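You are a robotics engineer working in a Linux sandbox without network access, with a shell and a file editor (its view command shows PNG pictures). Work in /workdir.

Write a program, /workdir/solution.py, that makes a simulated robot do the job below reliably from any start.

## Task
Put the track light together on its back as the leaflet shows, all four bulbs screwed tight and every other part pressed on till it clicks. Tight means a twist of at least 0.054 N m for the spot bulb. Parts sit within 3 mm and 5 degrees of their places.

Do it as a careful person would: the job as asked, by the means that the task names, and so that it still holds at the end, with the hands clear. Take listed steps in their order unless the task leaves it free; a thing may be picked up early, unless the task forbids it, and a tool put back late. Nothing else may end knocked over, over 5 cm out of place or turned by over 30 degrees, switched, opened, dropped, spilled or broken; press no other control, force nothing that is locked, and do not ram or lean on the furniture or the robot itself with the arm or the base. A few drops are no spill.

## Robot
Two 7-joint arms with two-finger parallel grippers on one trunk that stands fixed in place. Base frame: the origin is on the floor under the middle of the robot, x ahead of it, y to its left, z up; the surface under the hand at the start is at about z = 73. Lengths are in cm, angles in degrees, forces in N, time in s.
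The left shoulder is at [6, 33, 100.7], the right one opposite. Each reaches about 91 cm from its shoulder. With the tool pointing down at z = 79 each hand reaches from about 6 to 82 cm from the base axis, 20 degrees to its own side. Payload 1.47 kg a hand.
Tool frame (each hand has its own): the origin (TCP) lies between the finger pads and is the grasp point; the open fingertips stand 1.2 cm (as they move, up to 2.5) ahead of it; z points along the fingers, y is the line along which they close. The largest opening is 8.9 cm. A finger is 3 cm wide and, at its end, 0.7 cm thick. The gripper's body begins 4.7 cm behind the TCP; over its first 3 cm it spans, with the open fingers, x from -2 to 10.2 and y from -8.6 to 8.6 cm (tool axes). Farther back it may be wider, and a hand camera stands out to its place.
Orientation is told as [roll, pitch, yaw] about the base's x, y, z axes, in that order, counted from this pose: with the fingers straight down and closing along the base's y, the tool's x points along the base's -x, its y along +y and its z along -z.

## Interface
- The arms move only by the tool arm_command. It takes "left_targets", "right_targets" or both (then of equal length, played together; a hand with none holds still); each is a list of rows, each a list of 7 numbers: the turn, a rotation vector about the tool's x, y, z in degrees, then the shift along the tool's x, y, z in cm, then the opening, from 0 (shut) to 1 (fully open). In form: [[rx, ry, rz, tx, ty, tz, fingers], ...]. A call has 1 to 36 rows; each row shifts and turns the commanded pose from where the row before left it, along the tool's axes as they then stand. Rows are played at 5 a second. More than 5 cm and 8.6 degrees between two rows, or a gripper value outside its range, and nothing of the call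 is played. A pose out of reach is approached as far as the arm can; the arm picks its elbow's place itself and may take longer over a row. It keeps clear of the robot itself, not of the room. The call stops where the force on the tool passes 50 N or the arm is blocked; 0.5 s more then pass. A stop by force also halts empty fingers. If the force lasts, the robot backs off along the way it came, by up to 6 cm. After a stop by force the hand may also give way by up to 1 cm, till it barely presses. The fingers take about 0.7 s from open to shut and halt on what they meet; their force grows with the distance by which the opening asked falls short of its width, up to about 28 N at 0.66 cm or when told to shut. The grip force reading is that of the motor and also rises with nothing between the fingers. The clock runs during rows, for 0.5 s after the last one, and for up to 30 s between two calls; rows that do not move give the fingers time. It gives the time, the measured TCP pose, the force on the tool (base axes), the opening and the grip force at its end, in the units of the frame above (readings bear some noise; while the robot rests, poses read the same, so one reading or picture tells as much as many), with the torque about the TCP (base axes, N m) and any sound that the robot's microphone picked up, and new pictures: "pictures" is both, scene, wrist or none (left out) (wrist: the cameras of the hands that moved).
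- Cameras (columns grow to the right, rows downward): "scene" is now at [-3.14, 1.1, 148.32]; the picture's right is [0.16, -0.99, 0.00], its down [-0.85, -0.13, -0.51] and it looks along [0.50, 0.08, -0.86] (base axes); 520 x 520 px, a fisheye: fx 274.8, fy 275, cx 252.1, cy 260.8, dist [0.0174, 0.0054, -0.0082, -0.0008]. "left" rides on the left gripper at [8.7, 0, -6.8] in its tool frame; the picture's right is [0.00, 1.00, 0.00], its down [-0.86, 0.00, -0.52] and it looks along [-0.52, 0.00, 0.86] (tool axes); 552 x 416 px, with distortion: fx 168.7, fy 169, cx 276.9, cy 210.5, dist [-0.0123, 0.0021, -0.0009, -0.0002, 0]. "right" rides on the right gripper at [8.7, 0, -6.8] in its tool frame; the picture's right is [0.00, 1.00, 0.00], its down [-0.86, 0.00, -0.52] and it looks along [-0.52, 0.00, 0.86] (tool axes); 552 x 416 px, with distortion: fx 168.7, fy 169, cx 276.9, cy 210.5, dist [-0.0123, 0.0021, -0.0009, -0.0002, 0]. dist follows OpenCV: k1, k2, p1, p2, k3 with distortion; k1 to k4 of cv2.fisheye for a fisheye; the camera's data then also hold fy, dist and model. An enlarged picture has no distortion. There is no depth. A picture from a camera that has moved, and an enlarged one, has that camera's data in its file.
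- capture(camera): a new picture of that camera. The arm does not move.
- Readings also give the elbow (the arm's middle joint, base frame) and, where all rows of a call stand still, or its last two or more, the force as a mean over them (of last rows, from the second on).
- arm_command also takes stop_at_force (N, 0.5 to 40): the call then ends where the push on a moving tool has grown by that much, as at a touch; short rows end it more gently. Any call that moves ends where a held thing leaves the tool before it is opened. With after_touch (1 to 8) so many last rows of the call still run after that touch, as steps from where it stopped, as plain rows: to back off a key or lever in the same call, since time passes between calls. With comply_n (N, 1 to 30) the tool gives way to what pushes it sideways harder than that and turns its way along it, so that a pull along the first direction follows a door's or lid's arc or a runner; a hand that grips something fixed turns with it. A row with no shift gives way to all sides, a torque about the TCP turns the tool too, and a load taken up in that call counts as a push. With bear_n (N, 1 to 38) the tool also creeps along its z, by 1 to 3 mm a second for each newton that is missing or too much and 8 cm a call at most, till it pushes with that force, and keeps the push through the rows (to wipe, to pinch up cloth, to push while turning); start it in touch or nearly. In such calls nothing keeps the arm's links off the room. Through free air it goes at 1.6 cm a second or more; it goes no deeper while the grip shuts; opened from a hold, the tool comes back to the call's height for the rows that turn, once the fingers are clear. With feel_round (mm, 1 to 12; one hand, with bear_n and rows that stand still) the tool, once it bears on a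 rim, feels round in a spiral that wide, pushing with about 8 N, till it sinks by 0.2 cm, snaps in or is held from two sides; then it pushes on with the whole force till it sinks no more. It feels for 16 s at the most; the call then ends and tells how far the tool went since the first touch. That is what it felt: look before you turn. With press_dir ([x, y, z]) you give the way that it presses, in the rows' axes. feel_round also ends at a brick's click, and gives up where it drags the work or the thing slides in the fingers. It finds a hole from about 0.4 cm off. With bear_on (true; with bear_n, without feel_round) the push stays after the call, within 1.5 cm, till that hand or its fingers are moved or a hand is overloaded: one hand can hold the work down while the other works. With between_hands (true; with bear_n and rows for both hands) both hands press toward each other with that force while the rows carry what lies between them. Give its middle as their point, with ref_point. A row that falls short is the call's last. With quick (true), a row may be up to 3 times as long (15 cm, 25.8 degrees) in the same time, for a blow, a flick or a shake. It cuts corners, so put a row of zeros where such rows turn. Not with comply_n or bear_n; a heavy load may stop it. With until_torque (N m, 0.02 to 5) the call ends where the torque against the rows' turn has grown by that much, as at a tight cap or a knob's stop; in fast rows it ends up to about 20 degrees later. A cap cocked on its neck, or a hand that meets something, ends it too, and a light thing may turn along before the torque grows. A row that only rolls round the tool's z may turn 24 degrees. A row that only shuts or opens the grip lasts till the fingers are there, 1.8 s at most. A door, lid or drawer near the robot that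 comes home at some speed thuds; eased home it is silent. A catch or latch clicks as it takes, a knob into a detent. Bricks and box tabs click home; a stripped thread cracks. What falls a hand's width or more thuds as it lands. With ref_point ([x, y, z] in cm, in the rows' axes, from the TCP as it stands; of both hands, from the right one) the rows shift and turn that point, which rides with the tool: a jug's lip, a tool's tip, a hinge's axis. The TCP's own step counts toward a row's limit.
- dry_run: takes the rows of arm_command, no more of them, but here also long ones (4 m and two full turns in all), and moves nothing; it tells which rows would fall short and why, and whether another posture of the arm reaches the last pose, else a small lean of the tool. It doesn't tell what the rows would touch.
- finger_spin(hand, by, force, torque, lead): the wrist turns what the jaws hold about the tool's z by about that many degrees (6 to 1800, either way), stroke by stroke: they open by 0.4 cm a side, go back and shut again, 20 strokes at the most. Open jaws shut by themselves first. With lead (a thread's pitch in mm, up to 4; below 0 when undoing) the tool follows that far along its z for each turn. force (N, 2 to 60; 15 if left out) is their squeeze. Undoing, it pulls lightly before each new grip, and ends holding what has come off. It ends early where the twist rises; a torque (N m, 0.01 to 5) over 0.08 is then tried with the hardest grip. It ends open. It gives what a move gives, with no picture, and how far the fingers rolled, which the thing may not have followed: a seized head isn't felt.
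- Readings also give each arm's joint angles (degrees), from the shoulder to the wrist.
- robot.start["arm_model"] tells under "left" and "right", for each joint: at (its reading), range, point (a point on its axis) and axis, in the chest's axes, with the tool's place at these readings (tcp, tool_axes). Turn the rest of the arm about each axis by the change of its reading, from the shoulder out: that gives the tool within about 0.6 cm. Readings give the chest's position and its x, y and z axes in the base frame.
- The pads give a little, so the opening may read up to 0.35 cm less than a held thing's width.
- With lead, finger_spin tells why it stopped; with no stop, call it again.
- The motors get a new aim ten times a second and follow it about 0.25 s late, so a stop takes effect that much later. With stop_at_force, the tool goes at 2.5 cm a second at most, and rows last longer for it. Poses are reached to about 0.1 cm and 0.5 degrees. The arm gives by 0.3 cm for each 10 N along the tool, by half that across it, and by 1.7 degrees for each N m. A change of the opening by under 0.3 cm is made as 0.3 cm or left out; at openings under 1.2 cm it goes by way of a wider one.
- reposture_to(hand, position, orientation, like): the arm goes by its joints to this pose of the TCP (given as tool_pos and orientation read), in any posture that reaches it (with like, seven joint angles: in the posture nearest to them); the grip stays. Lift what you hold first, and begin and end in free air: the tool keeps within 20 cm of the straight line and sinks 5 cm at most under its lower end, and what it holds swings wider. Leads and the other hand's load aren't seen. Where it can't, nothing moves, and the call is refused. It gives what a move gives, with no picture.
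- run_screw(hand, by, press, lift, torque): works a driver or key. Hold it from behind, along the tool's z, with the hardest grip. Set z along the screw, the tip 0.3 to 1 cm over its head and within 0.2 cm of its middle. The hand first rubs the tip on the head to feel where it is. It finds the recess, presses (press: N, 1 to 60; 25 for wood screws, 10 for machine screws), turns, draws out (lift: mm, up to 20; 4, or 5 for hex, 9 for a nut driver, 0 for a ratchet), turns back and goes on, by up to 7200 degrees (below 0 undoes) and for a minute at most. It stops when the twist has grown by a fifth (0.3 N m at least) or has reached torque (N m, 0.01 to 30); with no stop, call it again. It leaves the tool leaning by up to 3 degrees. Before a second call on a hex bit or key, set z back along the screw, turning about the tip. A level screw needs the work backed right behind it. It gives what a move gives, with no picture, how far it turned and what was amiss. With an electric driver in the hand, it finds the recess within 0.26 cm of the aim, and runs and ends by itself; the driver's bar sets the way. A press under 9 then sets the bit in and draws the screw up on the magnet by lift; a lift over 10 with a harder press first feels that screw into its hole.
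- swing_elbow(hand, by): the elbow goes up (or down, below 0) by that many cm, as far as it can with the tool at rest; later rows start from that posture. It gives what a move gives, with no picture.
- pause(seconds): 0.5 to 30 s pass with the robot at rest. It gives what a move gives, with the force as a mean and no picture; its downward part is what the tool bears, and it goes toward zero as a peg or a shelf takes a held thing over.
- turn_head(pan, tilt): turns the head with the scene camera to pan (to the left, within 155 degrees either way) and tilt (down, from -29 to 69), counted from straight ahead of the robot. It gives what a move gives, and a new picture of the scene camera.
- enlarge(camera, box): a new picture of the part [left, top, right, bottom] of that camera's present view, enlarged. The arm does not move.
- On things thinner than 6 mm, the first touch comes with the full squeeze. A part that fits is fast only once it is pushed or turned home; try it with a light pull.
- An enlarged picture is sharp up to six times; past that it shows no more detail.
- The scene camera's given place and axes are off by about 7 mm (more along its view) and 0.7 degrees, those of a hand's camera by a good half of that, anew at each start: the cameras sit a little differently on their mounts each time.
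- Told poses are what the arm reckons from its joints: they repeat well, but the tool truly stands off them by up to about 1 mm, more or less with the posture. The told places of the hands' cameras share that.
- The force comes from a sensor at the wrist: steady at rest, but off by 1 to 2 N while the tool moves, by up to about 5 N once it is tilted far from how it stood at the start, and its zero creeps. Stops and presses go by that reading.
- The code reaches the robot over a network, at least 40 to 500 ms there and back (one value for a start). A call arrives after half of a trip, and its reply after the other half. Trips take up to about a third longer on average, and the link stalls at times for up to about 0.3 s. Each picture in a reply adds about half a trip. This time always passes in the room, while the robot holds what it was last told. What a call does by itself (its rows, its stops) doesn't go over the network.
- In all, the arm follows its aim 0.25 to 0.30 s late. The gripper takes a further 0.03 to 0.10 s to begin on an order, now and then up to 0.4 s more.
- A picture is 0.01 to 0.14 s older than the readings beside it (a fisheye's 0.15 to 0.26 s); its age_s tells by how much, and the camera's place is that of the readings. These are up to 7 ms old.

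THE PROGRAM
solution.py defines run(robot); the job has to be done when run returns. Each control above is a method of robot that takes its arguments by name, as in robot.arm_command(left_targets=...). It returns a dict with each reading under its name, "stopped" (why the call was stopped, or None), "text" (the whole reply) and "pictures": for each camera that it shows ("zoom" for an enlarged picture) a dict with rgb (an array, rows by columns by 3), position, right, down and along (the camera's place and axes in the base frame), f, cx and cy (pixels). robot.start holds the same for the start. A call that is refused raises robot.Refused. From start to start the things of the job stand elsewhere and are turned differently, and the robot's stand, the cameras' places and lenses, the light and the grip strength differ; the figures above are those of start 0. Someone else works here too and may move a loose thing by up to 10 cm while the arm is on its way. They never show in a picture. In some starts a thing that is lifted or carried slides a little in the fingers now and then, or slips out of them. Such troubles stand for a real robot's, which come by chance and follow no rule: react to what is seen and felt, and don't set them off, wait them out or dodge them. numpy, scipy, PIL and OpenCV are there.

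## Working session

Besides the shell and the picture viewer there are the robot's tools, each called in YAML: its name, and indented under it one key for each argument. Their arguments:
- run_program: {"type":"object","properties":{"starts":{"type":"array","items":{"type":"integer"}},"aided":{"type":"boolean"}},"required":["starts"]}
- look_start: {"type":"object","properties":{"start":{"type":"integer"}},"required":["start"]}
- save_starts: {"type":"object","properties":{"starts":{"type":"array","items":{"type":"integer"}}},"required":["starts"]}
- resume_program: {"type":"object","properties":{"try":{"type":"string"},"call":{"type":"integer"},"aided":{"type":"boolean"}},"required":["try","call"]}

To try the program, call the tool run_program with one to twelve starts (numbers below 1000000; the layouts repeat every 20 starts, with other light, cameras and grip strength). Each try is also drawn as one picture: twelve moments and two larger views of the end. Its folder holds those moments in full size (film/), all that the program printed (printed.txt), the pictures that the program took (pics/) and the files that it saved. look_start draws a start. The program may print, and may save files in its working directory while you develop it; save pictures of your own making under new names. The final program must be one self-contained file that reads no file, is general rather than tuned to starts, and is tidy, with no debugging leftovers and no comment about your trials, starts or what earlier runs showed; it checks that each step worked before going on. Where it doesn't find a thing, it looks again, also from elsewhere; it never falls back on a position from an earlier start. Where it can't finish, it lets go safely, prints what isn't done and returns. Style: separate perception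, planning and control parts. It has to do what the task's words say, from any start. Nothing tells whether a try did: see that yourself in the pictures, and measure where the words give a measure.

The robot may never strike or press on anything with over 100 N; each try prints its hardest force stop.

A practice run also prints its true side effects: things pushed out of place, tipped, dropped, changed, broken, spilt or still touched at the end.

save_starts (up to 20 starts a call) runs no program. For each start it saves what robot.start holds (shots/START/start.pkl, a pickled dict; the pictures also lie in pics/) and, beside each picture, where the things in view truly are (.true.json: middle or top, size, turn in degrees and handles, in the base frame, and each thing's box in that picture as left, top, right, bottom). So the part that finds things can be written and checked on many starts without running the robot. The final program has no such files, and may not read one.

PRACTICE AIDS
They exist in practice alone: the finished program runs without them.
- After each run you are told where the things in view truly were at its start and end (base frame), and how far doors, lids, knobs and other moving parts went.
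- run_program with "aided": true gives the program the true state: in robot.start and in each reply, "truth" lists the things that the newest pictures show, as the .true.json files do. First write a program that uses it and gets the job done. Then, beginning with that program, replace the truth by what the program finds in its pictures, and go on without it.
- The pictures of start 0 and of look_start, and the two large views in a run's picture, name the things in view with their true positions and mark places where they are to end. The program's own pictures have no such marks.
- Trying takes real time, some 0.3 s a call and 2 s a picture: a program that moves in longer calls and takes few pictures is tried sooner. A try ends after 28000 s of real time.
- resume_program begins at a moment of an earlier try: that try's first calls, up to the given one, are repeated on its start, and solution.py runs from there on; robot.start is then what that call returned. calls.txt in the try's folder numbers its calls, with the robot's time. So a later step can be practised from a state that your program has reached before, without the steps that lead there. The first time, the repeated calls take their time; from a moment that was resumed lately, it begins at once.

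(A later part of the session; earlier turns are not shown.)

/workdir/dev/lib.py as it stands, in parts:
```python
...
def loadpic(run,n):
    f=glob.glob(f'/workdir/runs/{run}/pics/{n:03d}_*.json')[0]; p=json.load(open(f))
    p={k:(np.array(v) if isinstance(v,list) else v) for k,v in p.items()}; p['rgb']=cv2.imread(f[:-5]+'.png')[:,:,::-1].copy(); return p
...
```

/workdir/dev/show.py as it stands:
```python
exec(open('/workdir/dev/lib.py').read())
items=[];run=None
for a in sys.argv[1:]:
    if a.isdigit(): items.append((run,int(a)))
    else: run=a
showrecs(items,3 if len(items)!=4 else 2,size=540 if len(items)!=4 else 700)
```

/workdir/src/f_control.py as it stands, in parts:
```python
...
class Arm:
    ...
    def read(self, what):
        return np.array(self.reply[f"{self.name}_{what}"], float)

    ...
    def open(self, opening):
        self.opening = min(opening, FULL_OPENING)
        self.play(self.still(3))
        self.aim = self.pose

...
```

View /tmp/m.png

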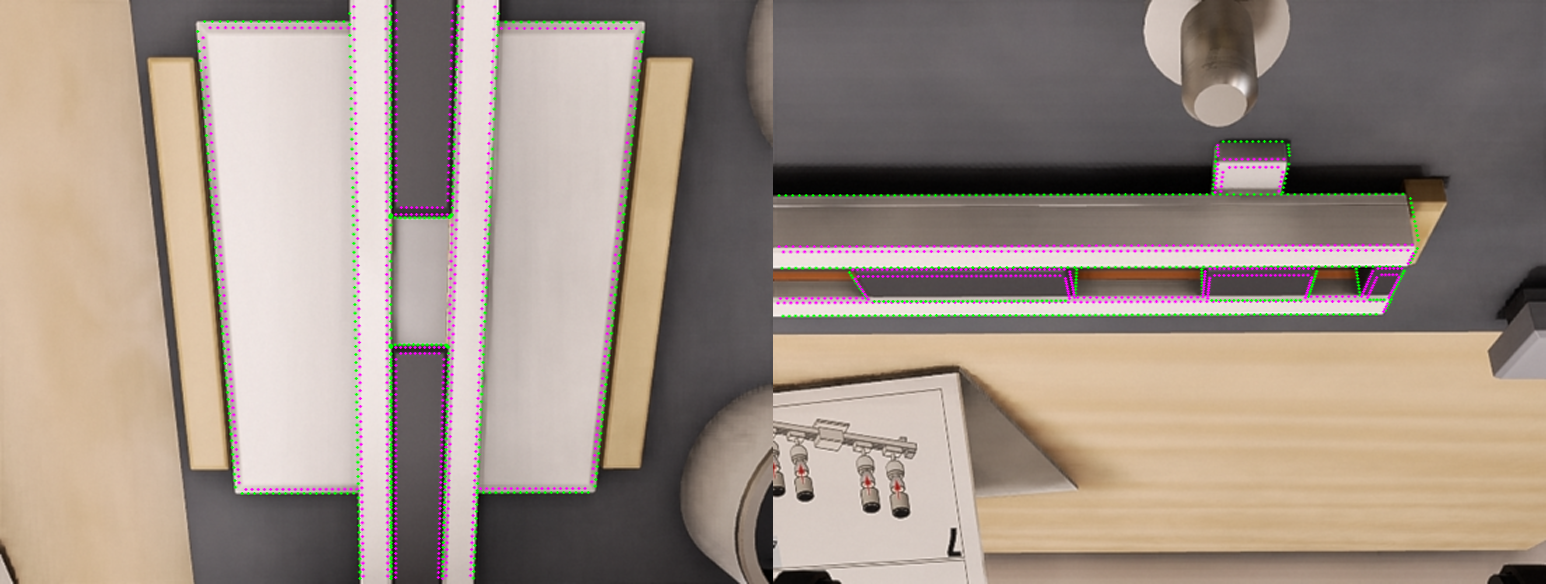

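```bash
cd /workdir; ls runs/016_start0/pics | grep json | tr '\n' ' '; grep enlarge runs/016_start0/calls.txt | cut -d' ' -f1 | tr '\n' ' '; python3 -c "
import pickle
print([r['views'][0][0] for r in pickle.load(open('runs/016_start0/rec.pkl','rb'))][-30:])"
```

```text
000_left.json 000_right.json 000_scene.json 005_zoom.json 007_zoom.json 010_zoom.json 012_zoom.json 014_zoom.json 017_zoom.json 019_zoom.json 022_zoom.json 024_zoom.json 027_zoom.json 032_zoom.json 034_zoom.json 037_zoom.json 039_zoom.json 041_zoom.json 044_zoom.json 046_zoom.json 049_zoom.json 051_zoom.json 054_zoom.json 059_zoom.json 062_zoom.json 066_zoom.json 067_zoom.json 083_zoom.json 087_zoom.json 089_zoom.json 092_zoom.json 095_zoom.json 099_zoom.json 100_zoom.json 114_zoom.json 119_zoom.json 122_zoom.json 126_zoom.json 127_zoom.json 140_zoom.json 143_zoom.json 147_zoom.json 150_zoom.json 151_zoom.json 164_zoom.json 166_zoom.json 168_zoom.json 171_zoom.json 173_zoom.json 175_zoom.json 177_zoom.json 180_zoom.json 4 6 8 10 12 14 16 18 20 22 26 28 30 32 34 36 38 40 42 44 48 51 54 55 67 70 72 74 77 80 81 93 97 100 103 104 115 118 121 124 125 136 138 140 142 144 146 148 150 [4, 48, 51, 54, 55, 67, 70, 72, 74, 77, 80, 81, 93, 97, 100, 103, 104, 115, 118, 121, 124, 125, 136, 138, 140, 142, 144, 146, 148, 150]
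```

```bash
cd /workdir; python3 - <<'E'
s=open('dev/lib.py').read()
s=s.replace("""    f=glob.glob(f'/workdir/runs/{run}/pics/{n:03d}_*.json')[0]; p""","""    calls=[int(l.split()[0]) for l in open(f'/workdir/runs/{run}/calls.txt') if 'enlarge' in l]
    f=sorted(glob.glob(f'/workdir/runs/{run}/pics/*_zoom.json'),key=lambda f:int(f.split('/')[-1].split('_')[0]))[calls.index(n)]; p""")
open('dev/lib.py','w').write(s)
E
python3 dev/show.py 016_start0 51 54 55 77 80 81
```

```text
(no output)
```

View /tmp/m.png

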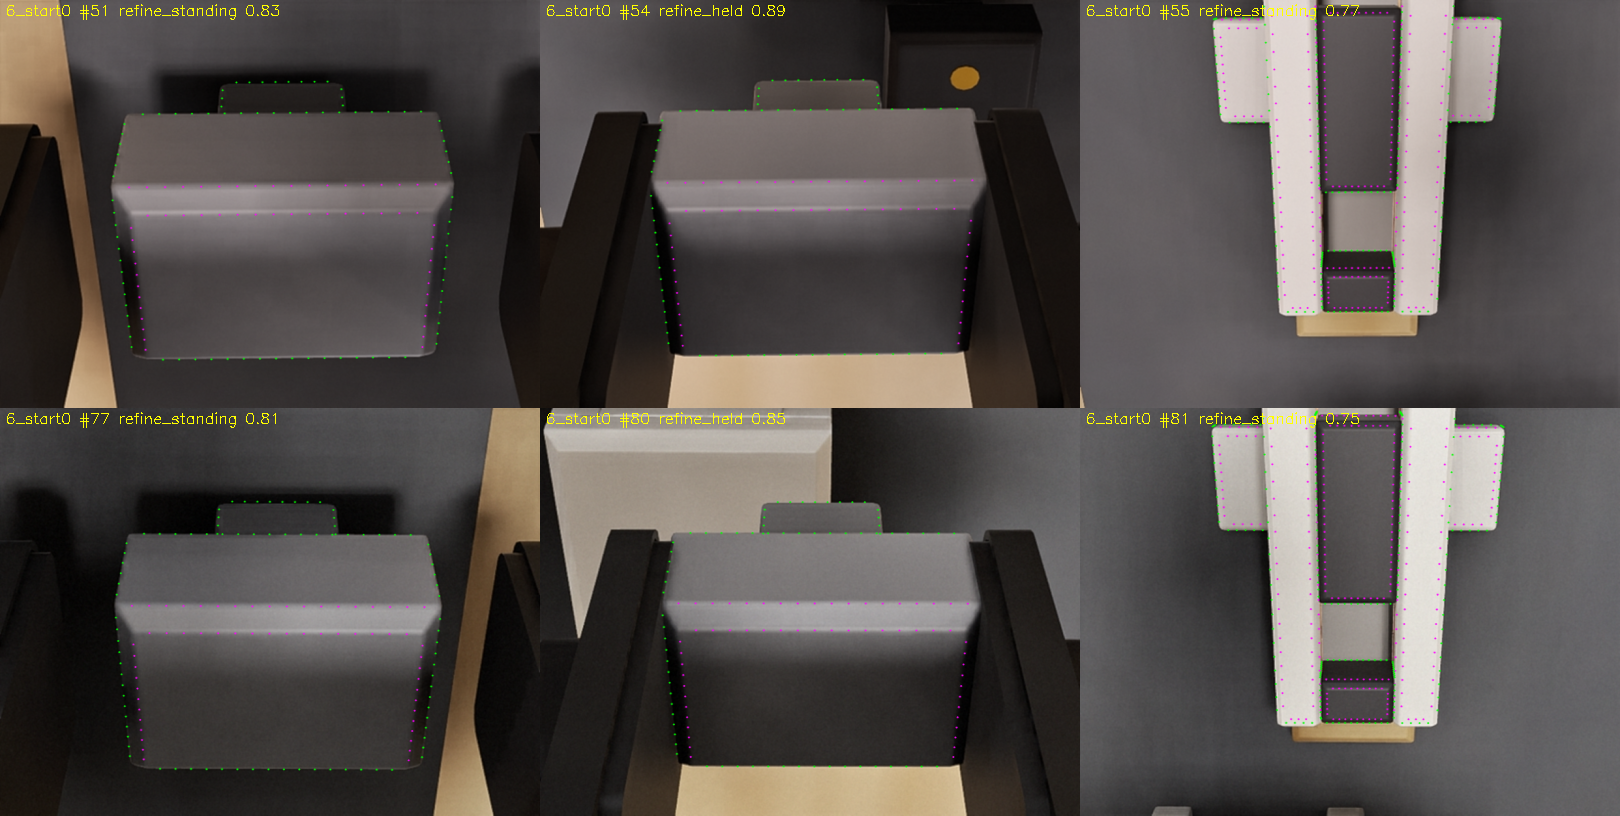

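```bash
cd /workdir && wc -l src/*.py dev/*.py && cat dev/build.sh
```

```text
  207 src/a_geometry.py
   85 src/b_catalogue.py
  143 src/c_view.py
  112 src/d_detect.py
  174 src/e_planning.py
  160 src/f_control.py
  337 src/g_job.py
   51 dev/base.py
   39 dev/cal0.py
   22 dev/cal15.py
   50 dev/debug.py
    6 dev/dim2.py
   48 dev/dims.py
   14 dev/dimt.py
   53 dev/exp.py
   15 dev/kin.py
   42 dev/lib.py
   22 dev/meas.py
   19 dev/mont.py
    6 dev/show.py
   11 dev/t_det.py
   15 dev/t_hand.py
 1631 total
#!/bin/bash
# dev build: sources + debug layer (+ optional extra file)
cd /workdir; cat src/[a-z]_*.py dev/debug.py $1 > solution.py; python3 -c "import ast;ast.parse(open('solution.py').read())"
```

```bash
cd /workdir && cat src/a_geometry.py src/b_catalogue.py
```

```text
"""Assembles the track light: end stops, connector, cover, adapters, holders, bulbs and shades.

The file has five parts: geometry, the catalogue of parts, perception, planning and control, and
the job that ties them together.  Lengths are in cm, angles in degrees, forces in N.  A pose is a
4 x 4 matrix in the robot's base frame unless its name says otherwise.
"""
from dataclasses import dataclass, field
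from itertools import product

import cv2
import numpy as np
from scipy.optimize import least_squares
from scipy.spatial.transform import Rotation

# ==================================================================================================
# Geometry
# ==================================================================================================

UP = np.array([0.0, 0.0, 1.0])


def shift(x=0.0, y=0.0, z=0.0):
    pose = np.eye(4)
    pose[:3, 3] = x, y, z
    return pose


def turn(x=0.0, y=0.0, z=0.0):
    """The rotation by this rotation vector."""
    pose = np.eye(4)
    pose[:3, :3] = Rotation.from_rotvec([x, y, z], degrees=True).as_matrix()
    return pose


def upright(x, y, z, yaw=0.0):
    return shift(x, y, z) @ turn(z=yaw)


def inverse(pose):
    return np.linalg.inv(pose)


def carry(pose, points):
    """The points, given in the pose's frame, in its parent's frame."""
    return np.asarray(points) @ pose[:3, :3].T + pose[:3, 3]


def rotation_vector(pose):
    return Rotation.from_matrix(pose[:3, :3]).as_rotvec(degrees=True)


def yaw_of(pose):
    return np.degrees(np.arctan2(-pose[0, 1], pose[1, 1]))


def tilt_of(pose):
    return np.degrees(np.arccos(np.clip(pose[2, 2], -1, 1)))


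def wrap(angle, period=360.0):
    return (angle + period / 2) % period - period / 2


def unit(vectors):
    return vectors / np.maximum(np.linalg.norm(vectors, axis=-1, keepdims=True), 1e-9)


def gap(a, b):
    """The level distance between two poses."""
    return float(np.linalg.norm(a[:2, 3] - b[:2, 3]))


def edge_samples(points, tangents, normal_a, normal_b):
    """Rows of 12 numbers: a point of an edge, its tangent and the normals of its two faces."""
    return np.hstack([np.broadcast_to(v, points.shape)
                      for v in (points, tangents, normal_a, normal_b)])


class Block:
    """A box that reaches from z0 to z1, bevelled round its top."""
    FACES = np.vstack([np.eye(3), -np.eye(3), [[1, 0, 1], [-1, 0, 1], [0, 1, 1], [0, -1, 1]]])

    def __init__(self, length, width, z0, z1, bevel=0.0, x=0.0, y=0.0, spacing=0.2):
        self.middle = np.array([x, y, (z0 + z1) / 2])
        self.half = np.array([length, width, z1 - z0]) / 2
        self.extents = np.abs(self.FACES) @ self.half - bevel * (np.arange(10) >= 6)
        rows = []

        def add(start, end, normal_a, normal_b):
            count = int(np.linalg.norm(end - start) / spacing) + 3
            rows.append(edge_samples(self.middle + np.linspace(start, end, count)[1:-1],
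                                     unit(end - start), normal_a, normal_b))

        foot, shoulder = -self.half[2] * UP, (self.half[2] - bevel) * UP
        for out in np.array([[1, 0, 0], [0, 1, 0], [-1, 0, 0], [0, -1, 0]]):
            along = np.cross(UP, out)
            left, right = (out - along) * self.half, (out + along) * self.half
            slope = unit(out + UP) if bevel else UP
            add(left + foot, right + foot, -UP, out)
            add(right + foot, right + shoulder, out, along)
            add(left + shoulder, right + shoulder, out, slope)
            if bevel:
                add(left - foot - bevel * (out - along), right - foot - bevel * (out + along),
                    slope, UP)
        self.edges = np.vstack(rows)

    def stops(self, points, rays):
        """Which of the rays from the points run into the solid."""
        room = self.extents - 0.01 - (points - self.middle) @ self.FACES.T
        rate = rays @ self.FACES.T
        crossing = room / np.where(np.abs(rate) < 1e-9, 1e-9, rate)
        enter = np.where(rate < -1e-9, crossing, 0).max(axis=1)
        return np.maximum(enter, 0) < np.where(rate >= -1e-9, crossing, np.inf).min(axis=1)

    def flanks(self, eye):
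        return np.zeros((0, 6))


class Lathe:
    """A round body; its (radius, z) profile runs from the bottom outward, up and inward again."""
    GRAIN = 0.01

    def __init__(self, profile, spacing=0.2):
        self.profile = np.array(profile, float)
        self.spacing = spacing
        steps = np.roll(self.profile, -1, axis=0) - self.profile
        self.normals = unit(np.c_[steps[:, 1], -steps[:, 0]])
        rows = []
        for (radius, z), before, after in zip(self.profile, np.roll(self.normals, 1, axis=0),
                                              self.normals):
            if radius > 0 and before[0] * after[1] - before[1] * after[0] > 0.2:
                out, tangent = self.ring(radius, spacing)
                rows.append(edge_samples(radius * out + z * UP, tangent,
                                         before[0] * out + before[1] * UP,
                                         after[0] * out + after[1] * UP))
        self.edges = np.vstack(rows)
        cells = np.round(self.profile / self.GRAIN).astype(np.int32) + 2
        section = np.zeros(cells.max(axis=0)[::-1] + 3, np.uint8)
        cv2.fillPoly(section, [cells], 1)
        section[:, :2] = section[:, 2:3]
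        self.section = cv2.erode(section, np.ones((3, 3), np.uint8)).astype(bool)

    @staticmethod
    def ring(radius, spacing):
        """The outward and the tangent directions at even steps round a circle."""
        angles = np.linspace(0, 2 * np.pi, max(12, int(2 * np.pi * radius / spacing)), False)
        out = np.c_[np.cos(angles), np.sin(angles), 0 * angles]
        return out, np.cross(UP, out)

    def stops(self, points, rays):
        """Which of the rays from the points run into the solid."""
        radius, height = self.profile.max(axis=0)
        nearest = ((height / 2 * UP - points) * rays).sum(axis=1, keepdims=True)
        size = np.hypot(radius, height / 2)
        steps = np.linspace(np.maximum(nearest - size, 0.08), np.maximum(nearest + size, 0.1), 32)
        x, y, z = np.moveaxis(points + steps * rays, -1, 0)
        rows, columns = self.section.shape
        row = np.clip(z / self.GRAIN + 2.5, 0, rows - 1).astype(int)
        column = np.clip(np.hypot(x, y) / self.GRAIN + 2.5, 0, columns - 1).astype(int)
        return self.section[row, column].any(axis=0)

    def flanks(self, eye):
        """Points and tangents of the lines along which the sides turn away from the eye."""
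        rows = [np.zeros((0, 6))]
        distance, bearing = np.hypot(eye[0], eye[1]), np.arctan2(eye[1], eye[0])
        for a, b, normal in zip(self.profile, self.profile[1:], self.normals):
            length = np.linalg.norm(b - a)
            if normal[0] < 0.3 or length < 0.5:
                continue
            cosine = (a[0] - normal[1] / normal[0] * (eye[2] - a[1])) / max(distance, 1e-6)
            if abs(cosine) < 0.95:
                line = np.linspace(a, b, int(length / self.spacing) + 2)[1:-1]
                for angle in bearing + np.array([-1, 1]) * np.arccos(cosine):
                    lift = np.array([[np.cos(angle), np.sin(angle), 0], UP])
                    rows.append(np.c_[line @ lift, np.tile(unit(b - a) @ lift, (len(line), 1))])
        return np.vstack(rows)


class Shape:
    """Solids and flat round marks (x, y, z, radius), with the origin under their middle."""
    CREASE_WEIGHT = 0.2

    def __init__(self, solids, marks=()):
        self.solids = solids
        rows = [solid.edges for solid in solids]
        for x, y, z, radius in marks:
            out, tangent = Lathe.ring(radius, 0.15)
            rows.append(edge_samples(radius * out + [x, y, z], tangent, UP, 0 * UP))
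        self.edges = np.vstack(rows)

    def hides(self, points, eye):
        """Which of the points the shape hides from the eye."""
        rays = unit(eye - points)
        return np.any([solid.stops(points, rays) for solid in self.solids], axis=0)

    def outline(self, eye, wanted):
        """Points, tangents and weights of the edges seen from the eye; creases count for less."""
        sight = unit(eye - self.edges[:, :3])
        front_a = (self.edges[:, 6:9] * sight).sum(axis=1) > 0.02
        front_b = (self.edges[:, 9:] * sight).sum(axis=1) > 0.02
        weights = np.where(front_a & front_b, self.CREASE_WEIGHT, 1.0)
        flanks = np.vstack([solid.flanks(eye) for solid in self.solids])
        rows = np.vstack([np.c_[self.edges[:, :6], weights][front_a | front_b],
                          np.c_[flanks, np.ones(len(flanks))]])
        rows = rows[wanted(rows[:, :3])]
        rows = rows[~self.hides(rows[:, :3], eye)]
        return rows[:, :3], rows[:, 3:6], rows[:, 6]


# ==================================================================================================
# Catalogue: the parts' shapes, and where on the track they belong
# ==================================================================================================

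@dataclass(frozen=True, eq=False)
class Kind:
    """A sort of part.  Its frame lies under its middle as it stands, with x along the track."""
    name: str
    shape: Shape
    size: tuple                 # length, width and height
    face: float                 # height of the face by which it is known from above
    period: float               # turn after which it looks the same; 0 if any does
    tone: tuple = (0, 99)       # least and most brightness of that face, over the mat's
    tone_at: float = 0.0        # how far from the axis that is judged
    tips: float = 0.0           # height of the fingertips when it is held
    places: tuple = ()          # its places along the track
    rise: float = 0.0           # height of its foot over the track's, once home
    entry: float = 0.0          # how far above home it meets the part that takes it
    catch: float = 0.0          # how far above home it first resists when it goes in rightly
    press_span: float = 0.0     # opening with which the fingertips press on its face

    @property
    def round(self):
        return self.period < 180

    @property
    def radius(self):
        return self.size[1] / 2 if self.round else np.hypot(*self.size[:2]) / 2


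def track_shape():
    solids = [Block(60.9, 1.8, 0.8, 1.4), Block(11.4, 11.4, 0, 0.8, 0.15, spacing=0.3)]
    for side in (-1, 1):
        solids += [Block(61, 0.95, 0.8, 2.8, 0.15, y=side * 1.275, spacing=0.3),
                   Block(2, 6, 0, 0.8, 0.15, x=side * 25.85)]
        solids += [Block(end - start, 1.6, 1.4, 2.8, 0.15, x=side * (start + end) / 2, spacing=0.15)
                   for start, end in ((1.5, 10), (14, 20.5), (24.5, 27.9), (29.5, 30.5))]
    return Shape(solids)


LAMP_PLACES = (-22.5, 22.5, -12.0, 12.0)

TRACK = Kind("track", track_shape(), (61, 3.5, 2.8), 2.8, 180)
STOP = Kind(
    "end stop", Shape([Block(2.6, 3.5, 1.4, 2.8, 0.2), Block(1.4, 1.5, 0, 1.5)]),
    (2.6, 3.5, 2.8), 2.8, 180, tone=(0.9, 2.4), tone_at=0.6,
    tips=1.55, places=(-28.7, 28.7), rise=1.4, entry=1.4, catch=0.7)
CONNECTOR = Kind(
    "power connector", Shape([Block(4.4, 3.2, 1.4, 2.7, 0.2), Block(2.8, 1.5, 0, 1.5)],
                             [(x, 0, 2.75, 0.3) for x in (-1.2, 0, 1.2)]),
    (4.4, 3.2, 2.75), 2.72, 180, tone=(0.1, 1.2), tone_at=0.8,
    tips=1.5, places=(0.0,), rise=1.4, entry=1.4, catch=0.95)
COVER = Kind(
    "cover", Shape([Block(8.5, 5.6, 3.8, 4.2, 0.3)]
                   + [Block(8.5, 1.0, 0, 3.85, y=y) for y in (-2.3, 2.3)]),
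    (8.5, 5.6, 4.2), 4.0, 180, tone=(1.5, 99), tone_at=1.8,
    tips=2.2, places=(0.0,), rise=0.8, entry=3.3, catch=0.7)
ADAPTER = Kind(
    "adapter", Shape([Block(5.6, 3.2, 1.4, 3.4, 0.2), Block(3.8, 1.5, 0, 1.5),
                      Lathe([(0, 3.3), (0.6, 3.3), (0.6, 6), (1, 6), (1, 6.6), (0.5, 6.6),
                             (0.5, 7.8), (0.34, 8), (0, 8)], spacing=0.12)]),
    (5.6, 3.2, 8.0), 3.3, 180, tone=(1.5, 99), tone_at=1.2,
    tips=1.7, places=LAMP_PLACES, rise=1.4, entry=1.4, catch=0.95, press_span=2.3)
HOLDER = Kind(
    "holder", Shape([Lathe([(0, 0), (2, 0), (2.8, 1.17), (2.8, 3.8), (2.3, 3.8), (2.3, 4.8),
                            (1.54, 4.8), (1.34, 4.6), (1.34, 2.4), (0, 2.4)])]),
    (5.6, 5.6, 4.8), 4.8, 0, tone=(1.2, 99), tone_at=1.9,
    tips=1.8, places=LAMP_PLACES, rise=8.0, entry=1.4, catch=1.1, press_span=3.0)
BULB = Kind(
    "bulb", Shape([Lathe([(0, 0), (1.3, 0), (1.3, 2.6), (1.9, 4.18), (2.3, 5.35), (2.3, 6.97),
                          (2.05, 7.1), (0, 7.1)])],
                  [(0, 0, 7.1, 0.41)] + [(1.06 * np.cos(a), 1.06 * np.sin(a), 7.1, 0.41)
                                         for a in np.radians(range(0, 360, 60))]),
    (4.6, 4.6, 7.1), 7.1, 60, tone=(1.3, 99), tone_at=1.7,
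    tips=5.2, places=LAMP_PLACES, rise=10.15, entry=2.65, catch=1.0)
SHADE = Kind(
    "shade", Shape([Lathe([(2.5, 0), (2.9, 0), (2.9, 5.7), (2.8, 5.8), (2.5, 5.8)])]),
    (5.8, 5.8, 5.8), 5.8, 0, tone=(0, 1.0), tone_at=1.8,
    tips=3.2, places=LAMP_PLACES, rise=11.8, entry=5.45, catch=0.7, press_span=4.6)

LEAFLET_ORDER = (STOP, CONNECTOR, COVER, ADAPTER, HOLDER, BULB, SHADE)
GOES_ON = {STOP: TRACK, CONNECTOR: TRACK, COVER: CONNECTOR, ADAPTER: TRACK,
           HOLDER: ADAPTER, BULB: HOLDER, SHADE: BULB}
```

```bash
cd /workdir && cat src/c_view.py src/d_detect.py
```

```text
# ==================================================================================================
# Perception
# ==================================================================================================

def told_place(picture):
    pose = shift(*picture["position"])
    pose[:3, :3] = Rotation.from_matrix(
        np.c_[picture["right"], picture["down"], picture["along"]]).as_matrix()
    return pose


def project(lens, camera, points):
    """The pixels of the points, for a picture's lens at the camera pose."""
    local = carry(inverse(camera), points)
    x, y = np.moveaxis(np.clip(local[..., :2] / np.maximum(local[..., 2:], 1e-3), -3, 3), -1, 0)
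    k1, k2, p1, p2, k3 = lens.get("dist", np.zeros(5))
    r = x * x + y * y
    radial = 1 + r * (k1 + r * (k2 + r * k3))
    u = x * radial + 2 * p1 * x * y + p2 * (r + 2 * x * x)
    v = y * radial + 2 * p2 * x * y + p1 * (r + 2 * y * y)
    return np.stack([lens["cx"] + lens["f"] * u, lens["cy"] + lens.get("fy", lens["f"]) * v], -1)


def sample(image, pixels):
    return cv2.remap(image, pixels.astype(np.float32), None, cv2.INTER_LINEAR,
                     borderMode=cv2.BORDER_REPLICATE)


def slopes_of(image):
    """The image's slopes along its columns' and its rows' numbers."""
    return [cv2.Sobel(image, -1, *order, scale=1 / 8) for order in ((1, 0), (0, 1))]


class View:
    """A hand camera's picture.

    `mount` is how the camera truly sits against its told place.  `blockers` are pairs of a shape
    and its pose that may hide what is looked for.
    """

    def __init__(self, picture, mount, blockers=()):
        self.picture = picture
        self.told = told_place(picture)
        self.pose = self.told @ mount
        self.blockers = list(blockers)
        self.image = cv2.GaussianBlur(picture["rgb"].astype(np.float32), (0, 0), 0.7)
        self.slopes = slopes_of(self.image)

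    def project(self, points):
        return project(self.picture, self.pose, points)

    def frames(self, pixels):
        rows, columns = self.image.shape[:2]
        return ((pixels >= 3) & (pixels < [columns - 3, rows - 3])).all(axis=-1)

    def sees(self, points):
        seen = self.frames(self.project(points))
        for shape, pose in self.blockers:
            back = inverse(pose)
            seen[seen] = ~shape.hides(carry(back, points[seen]), carry(back, self.pose[:3, 3]))
        return seen

    def outline(self, shape, pose):
        eye = carry(inverse(pose), self.pose[:3, 3])
        return shape.outline(eye, lambda points: self.sees(carry(pose, points)))

    def nearest_edges(self, points, tangents, reach):
        """Looks across each modelled edge, by `reach` cm, for the edge in the picture.

        Gives the offsets in cm, how clear each find is (0 to 1), the direction in which each
        offset is counted, and the pixels to a cm.
        """
        pixels = self.project(points)
        change = np.stack([self.project(points + 0.01 * axis) - pixels for axis in np.eye(3)], -1)
        along = unit(np.einsum("nij,nj->ni", change, tangents))
        across = along[:, ::-1] * [1, -1]
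        gain = np.einsum("ni,nij->nj", across, change) / 0.01
        scale = np.maximum(np.linalg.norm(gain, axis=1), 1e-3)
        span = np.maximum(reach * scale, 1.5)
        steps = np.linspace(-1, 1, 2 * int(np.clip(1.5 * np.median(span), 4, 30)) + 1)
        probes = pixels[:, None] + (span[:, None] * steps)[..., None] * across[:, None]
        slope = np.stack([sum(sample(s, probes + k * along[:, None]) for k in (-1.5, 0, 1.5))
                          for s in self.slopes], -1) / 3
        strength = np.linalg.norm(np.einsum("nsci,ni->nsc", slope, across), axis=-1)
        aslant = np.linalg.norm(np.einsum("nsci,ni->nsc", slope, along), axis=-1)
        before, middle, after = strength[:, :-2], strength[:, 1:-1], strength[:, 2:]
        peaks = (middle > before) & (middle >= after) & (aslant[:, 1:-1] < 0.45 * middle)
        clear = peaks * middle ** 2 / (middle ** 2 + 4.0 ** 2)
        best = np.argmax(clear * middle ** 0.25 * np.exp(-2 * steps[1:-1] ** 2), axis=1)
        pick = np.arange(len(points)), best
        bend = np.minimum(before[pick] - 2 * middle[pick] + after[pick], -1e-6)
        between = np.clip((before[pick] - after[pick]) / (2 * bend), -0.5, 0.5)
        offsets = (steps[1:-1][best] + between * (steps[1] - steps[0])) * span / scale
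        return offsets, clear[pick], gain / scale[:, None], scale


@dataclass
class Fit:
    pose: np.ndarray
    match: float        # the share of the outline that is found in the pictures


def fit_shape(shape, guess, views, slack, pivot=(0, 0, 0), start=np.zeros(6), reach=0.3):
    """Moves the shape from the guess till its outline lies on the edges in the views.

    Moves are six numbers: shifts along and turns about the shape's axes through the pivot.  `slack`
    is the size of move to expect, `start` the move from which the search sets out.
    """
    def moved(move):
        return guess @ shift(*pivot) @ shift(*move[:3]) @ turn(*move[3:]) @ inverse(shift(*pivot))

    stiffness = np.maximum(slack, 1e-4) ** -2.0
    move, match = np.array(start, float), 0.0
    for reach in np.r_[np.geomspace(reach, 0.07, 4), 0.07]:
        pose, found = moved(move), []
        for view in views:
            points, tangents, weight = view.outline(shape, pose)
            if len(points):
                offset, clear, way, scale = view.nearest_edges(
                    carry(pose, points), tangents @ pose[:3, :3].T, reach)
                way = way @ pose[:3, :3]
                found.append(np.c_[way, np.radians(np.cross(points - pivot, way)),
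                                   offset, weight, clear, 1 / scale])
        if sum(map(len, found)) < 20:
            return Fit(guess, 0.0)
        found = np.vstack(found)
        rows, (offsets, weights, clear, pixel) = found[:, :6], found[:, 6:].T
        step = np.zeros(6)
        for _ in range(6):
            misses = (offsets - rows @ step) / np.maximum(0.35 * reach, 0.7 * pixel)
            trust = weights * clear / (1 + misses ** 2) ** 2 / 0.08 ** 2
            step = np.linalg.solve(rows.T * trust @ rows + np.diag(stiffness),
                                   rows.T * trust @ offsets - move * stiffness)
        move += step
        misses = (offsets - rows @ step) / np.maximum(0.025, 0.7 * pixel)
        match = (weights * clear) @ np.exp(-misses ** 2 / 2) / weights.sum()
    return Fit(moved(move), float(match - 0.003 * stiffness @ move ** 2))


def best_of(fits):
    return max(fits, key=lambda fit: fit.match)


class Plane:
    """The views laid flat onto a level plane, where the edges that lie at its height coincide."""

    def __init__(self, views, z, middle, half, grain):
        self.grain = grain
        self.xs, self.ys = (np.arange(m - h, m + h, grain) for m, h in zip(middle, half))
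        grid = np.stack(np.meshgrid(self.xs, self.ys, [z], indexing="ij"), -1)[:, :, 0]
        total, count = 0, 0
        for view in views:
            pixels = view.project(grid)
            dy, dx = slopes_of(sample(view.image, pixels))
            xx, xy, yy = (np.einsum("ijc,ijc->ij", *pair) for pair in ((dx, dx), (dx, dy), (dy, dy)))
            seen = view.frames(pixels)
            total += np.array([xx - yy, 2 * xy]) * seen / (xx + yy + 5.0 ** 2)
            count += seen
        self.directions = (total / np.maximum(count, 1)).astype(np.float32)

    def agreement(self, points, tangents):
        """How well a drawing's lines lie on the edges, with its middle at each cell."""
        cells = np.round(points[:, :2] / self.grain).astype(int)
        half = np.abs(cells).max(axis=0)
        angles = 2 * np.arctan2(tangents[:, 1], tangents[:, 0])
        score = 0
        for channel, wave in zip(self.directions, (np.cos, np.sin)):
            kernel = np.zeros(2 * half + 1, np.float32)
            np.add.at(kernel, tuple((cells + half).T), -wave(angles) / len(cells))
            score += cv2.filter2D(channel, -1, kernel, borderType=cv2.BORDER_CONSTANT)
        return score

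    def best_places(self, points, tangents, yaws, count, apart):
        """The best (x, y, yaw) for a drawing, each some way apart from the others."""
        best = np.full(self.directions.shape[1:], -1, np.float32)
        best_yaw = np.zeros_like(best)
        for yaw in yaws:
            score = self.agreement(carry(turn(z=yaw), points), carry(turn(z=yaw), tangents))
            best_yaw[score > best] = yaw
            best = np.maximum(best, score)
        places = []
        for _ in range(count):
            row, column = np.unravel_index(np.argmax(best), best.shape)
            places.append((self.xs[row], self.ys[column], best_yaw[row, column]))
            cv2.circle(best, (int(column), int(row)), int(apart / self.grain), -1, -1)
        return places


def find_upright(kind, views, z, middle, half, count=1, yaws=None, z_slack=0.15):
    """The likeliest upright parts of the kind with their foot at about z in an area, best first."""
    grain = 0.3 if kind is TRACK else np.clip(max(half) / 80, 0.06, 0.14)
    points, tangents, _ = kind.shape.outline(300 * UP, lambda p: abs(p[:, 2] - kind.face) < 0.3)
    level = np.abs(tangents[:, 2]) < 0.1
    if yaws is None:
        yaws = np.arange(0, max(kind.period, 1), np.degrees((0.8 if kind is TRACK else 0.4) / kind.radius))
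    plane = Plane(views, z + kind.face, middle, np.add(half, kind.radius * (kind is not TRACK)), grain)
    places = plane.best_places(points[level], tangents[level], yaws, count, kind.size[1] / 2)
    slack = [0.4, 0.4, z_slack, 0, 0, 5 if kind.period else 0]
    fits = [fit_shape(kind.shape, upright(x, y, z, yaw), views, slack, reach=3 * grain)
            for x, y, yaw in places]
    return sorted(fits, key=lambda fit: -fit.match)


def refine_standing(kind, guess, view, pivot=None, tilt=0.0, z_slack=0.15):
    """Fits a part that is known to within a few millimetres."""
    pivot = kind.face * UP if pivot is None else pivot
    yaw = 0.5 if kind is TRACK else 4 if kind.period else 0
    starts = [(0, 0)] + list(product((-0.15, 0.15), repeat=2))
    return best_of(fit_shape(kind.shape, guess, [view], [0.3, 0.3, z_slack, tilt, tilt, yaw], pivot,
                             (x, y, 0, 0, 0, 0)) for x, y in starts)


def refine_held(kind, guess, view):
    """Fits a part between the pads, where it can only slide and pitch."""
    pivot, yaw = (kind.tips + 1) * UP, 10 if kind is BULB else 1 if kind.period else 0
    fit = best_of(fit_shape(kind.shape, guess, [view], [0.3, 0.15, 0.4, 0.7, 1.5, yaw], pivot,
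                            (x, 0, z, 0, 0, 0), 0.2)
                  for x, z in product((-0.15, 0, 0.15), (0.1, -0.1, -0.35)))
    if fit.match < GOOD_MATCH:
        fit = best_of([fit] + [
            fit_shape(kind.shape, guess, [view], [1.0, 0.2, 1.5, 1.5, 12, yaw], pivot,
                      (x, 0, z, 0, pitch, 0), 0.4)
            for x, z, pitch in product((-0.5, 0, 0.5), (0, -0.5, -1.0, -1.5), (-12, 0, 12))])
    return fit


GOOD_MATCH = 0.6
LEAST_MATCH = 0.4


def solve_mount(sightings):
    """How a camera truly sits, from one fixed point as seen from several told places.

    Each sighting is the told place and the point in the camera's frame.  Gives the mount, the
    point's place and the largest miss across a line of sight.
    """
    def mount_of(values):
        return shift(*values[:3]) @ turn(*values[3:6])

    def misses(values):
        across, along = [], []
        for told, seen in sightings:
            miss = carry(inverse(told @ mount_of(values)), values[6:]) - seen
            along.append(miss @ unit(seen))
            across.append(miss - along[-1] * unit(seen))
        return np.array(across), np.array(along)

    def residuals(values):
        across, along = misses(values)
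        return np.r_[across.ravel() / 0.015, along / 0.1, values[:6] / 0.7]

    values = least_squares(residuals, np.r_[np.zeros(6), carry(*sightings[0])]).x
    return mount_of(values), values[6:], np.abs(misses(values)[0]).max()
```

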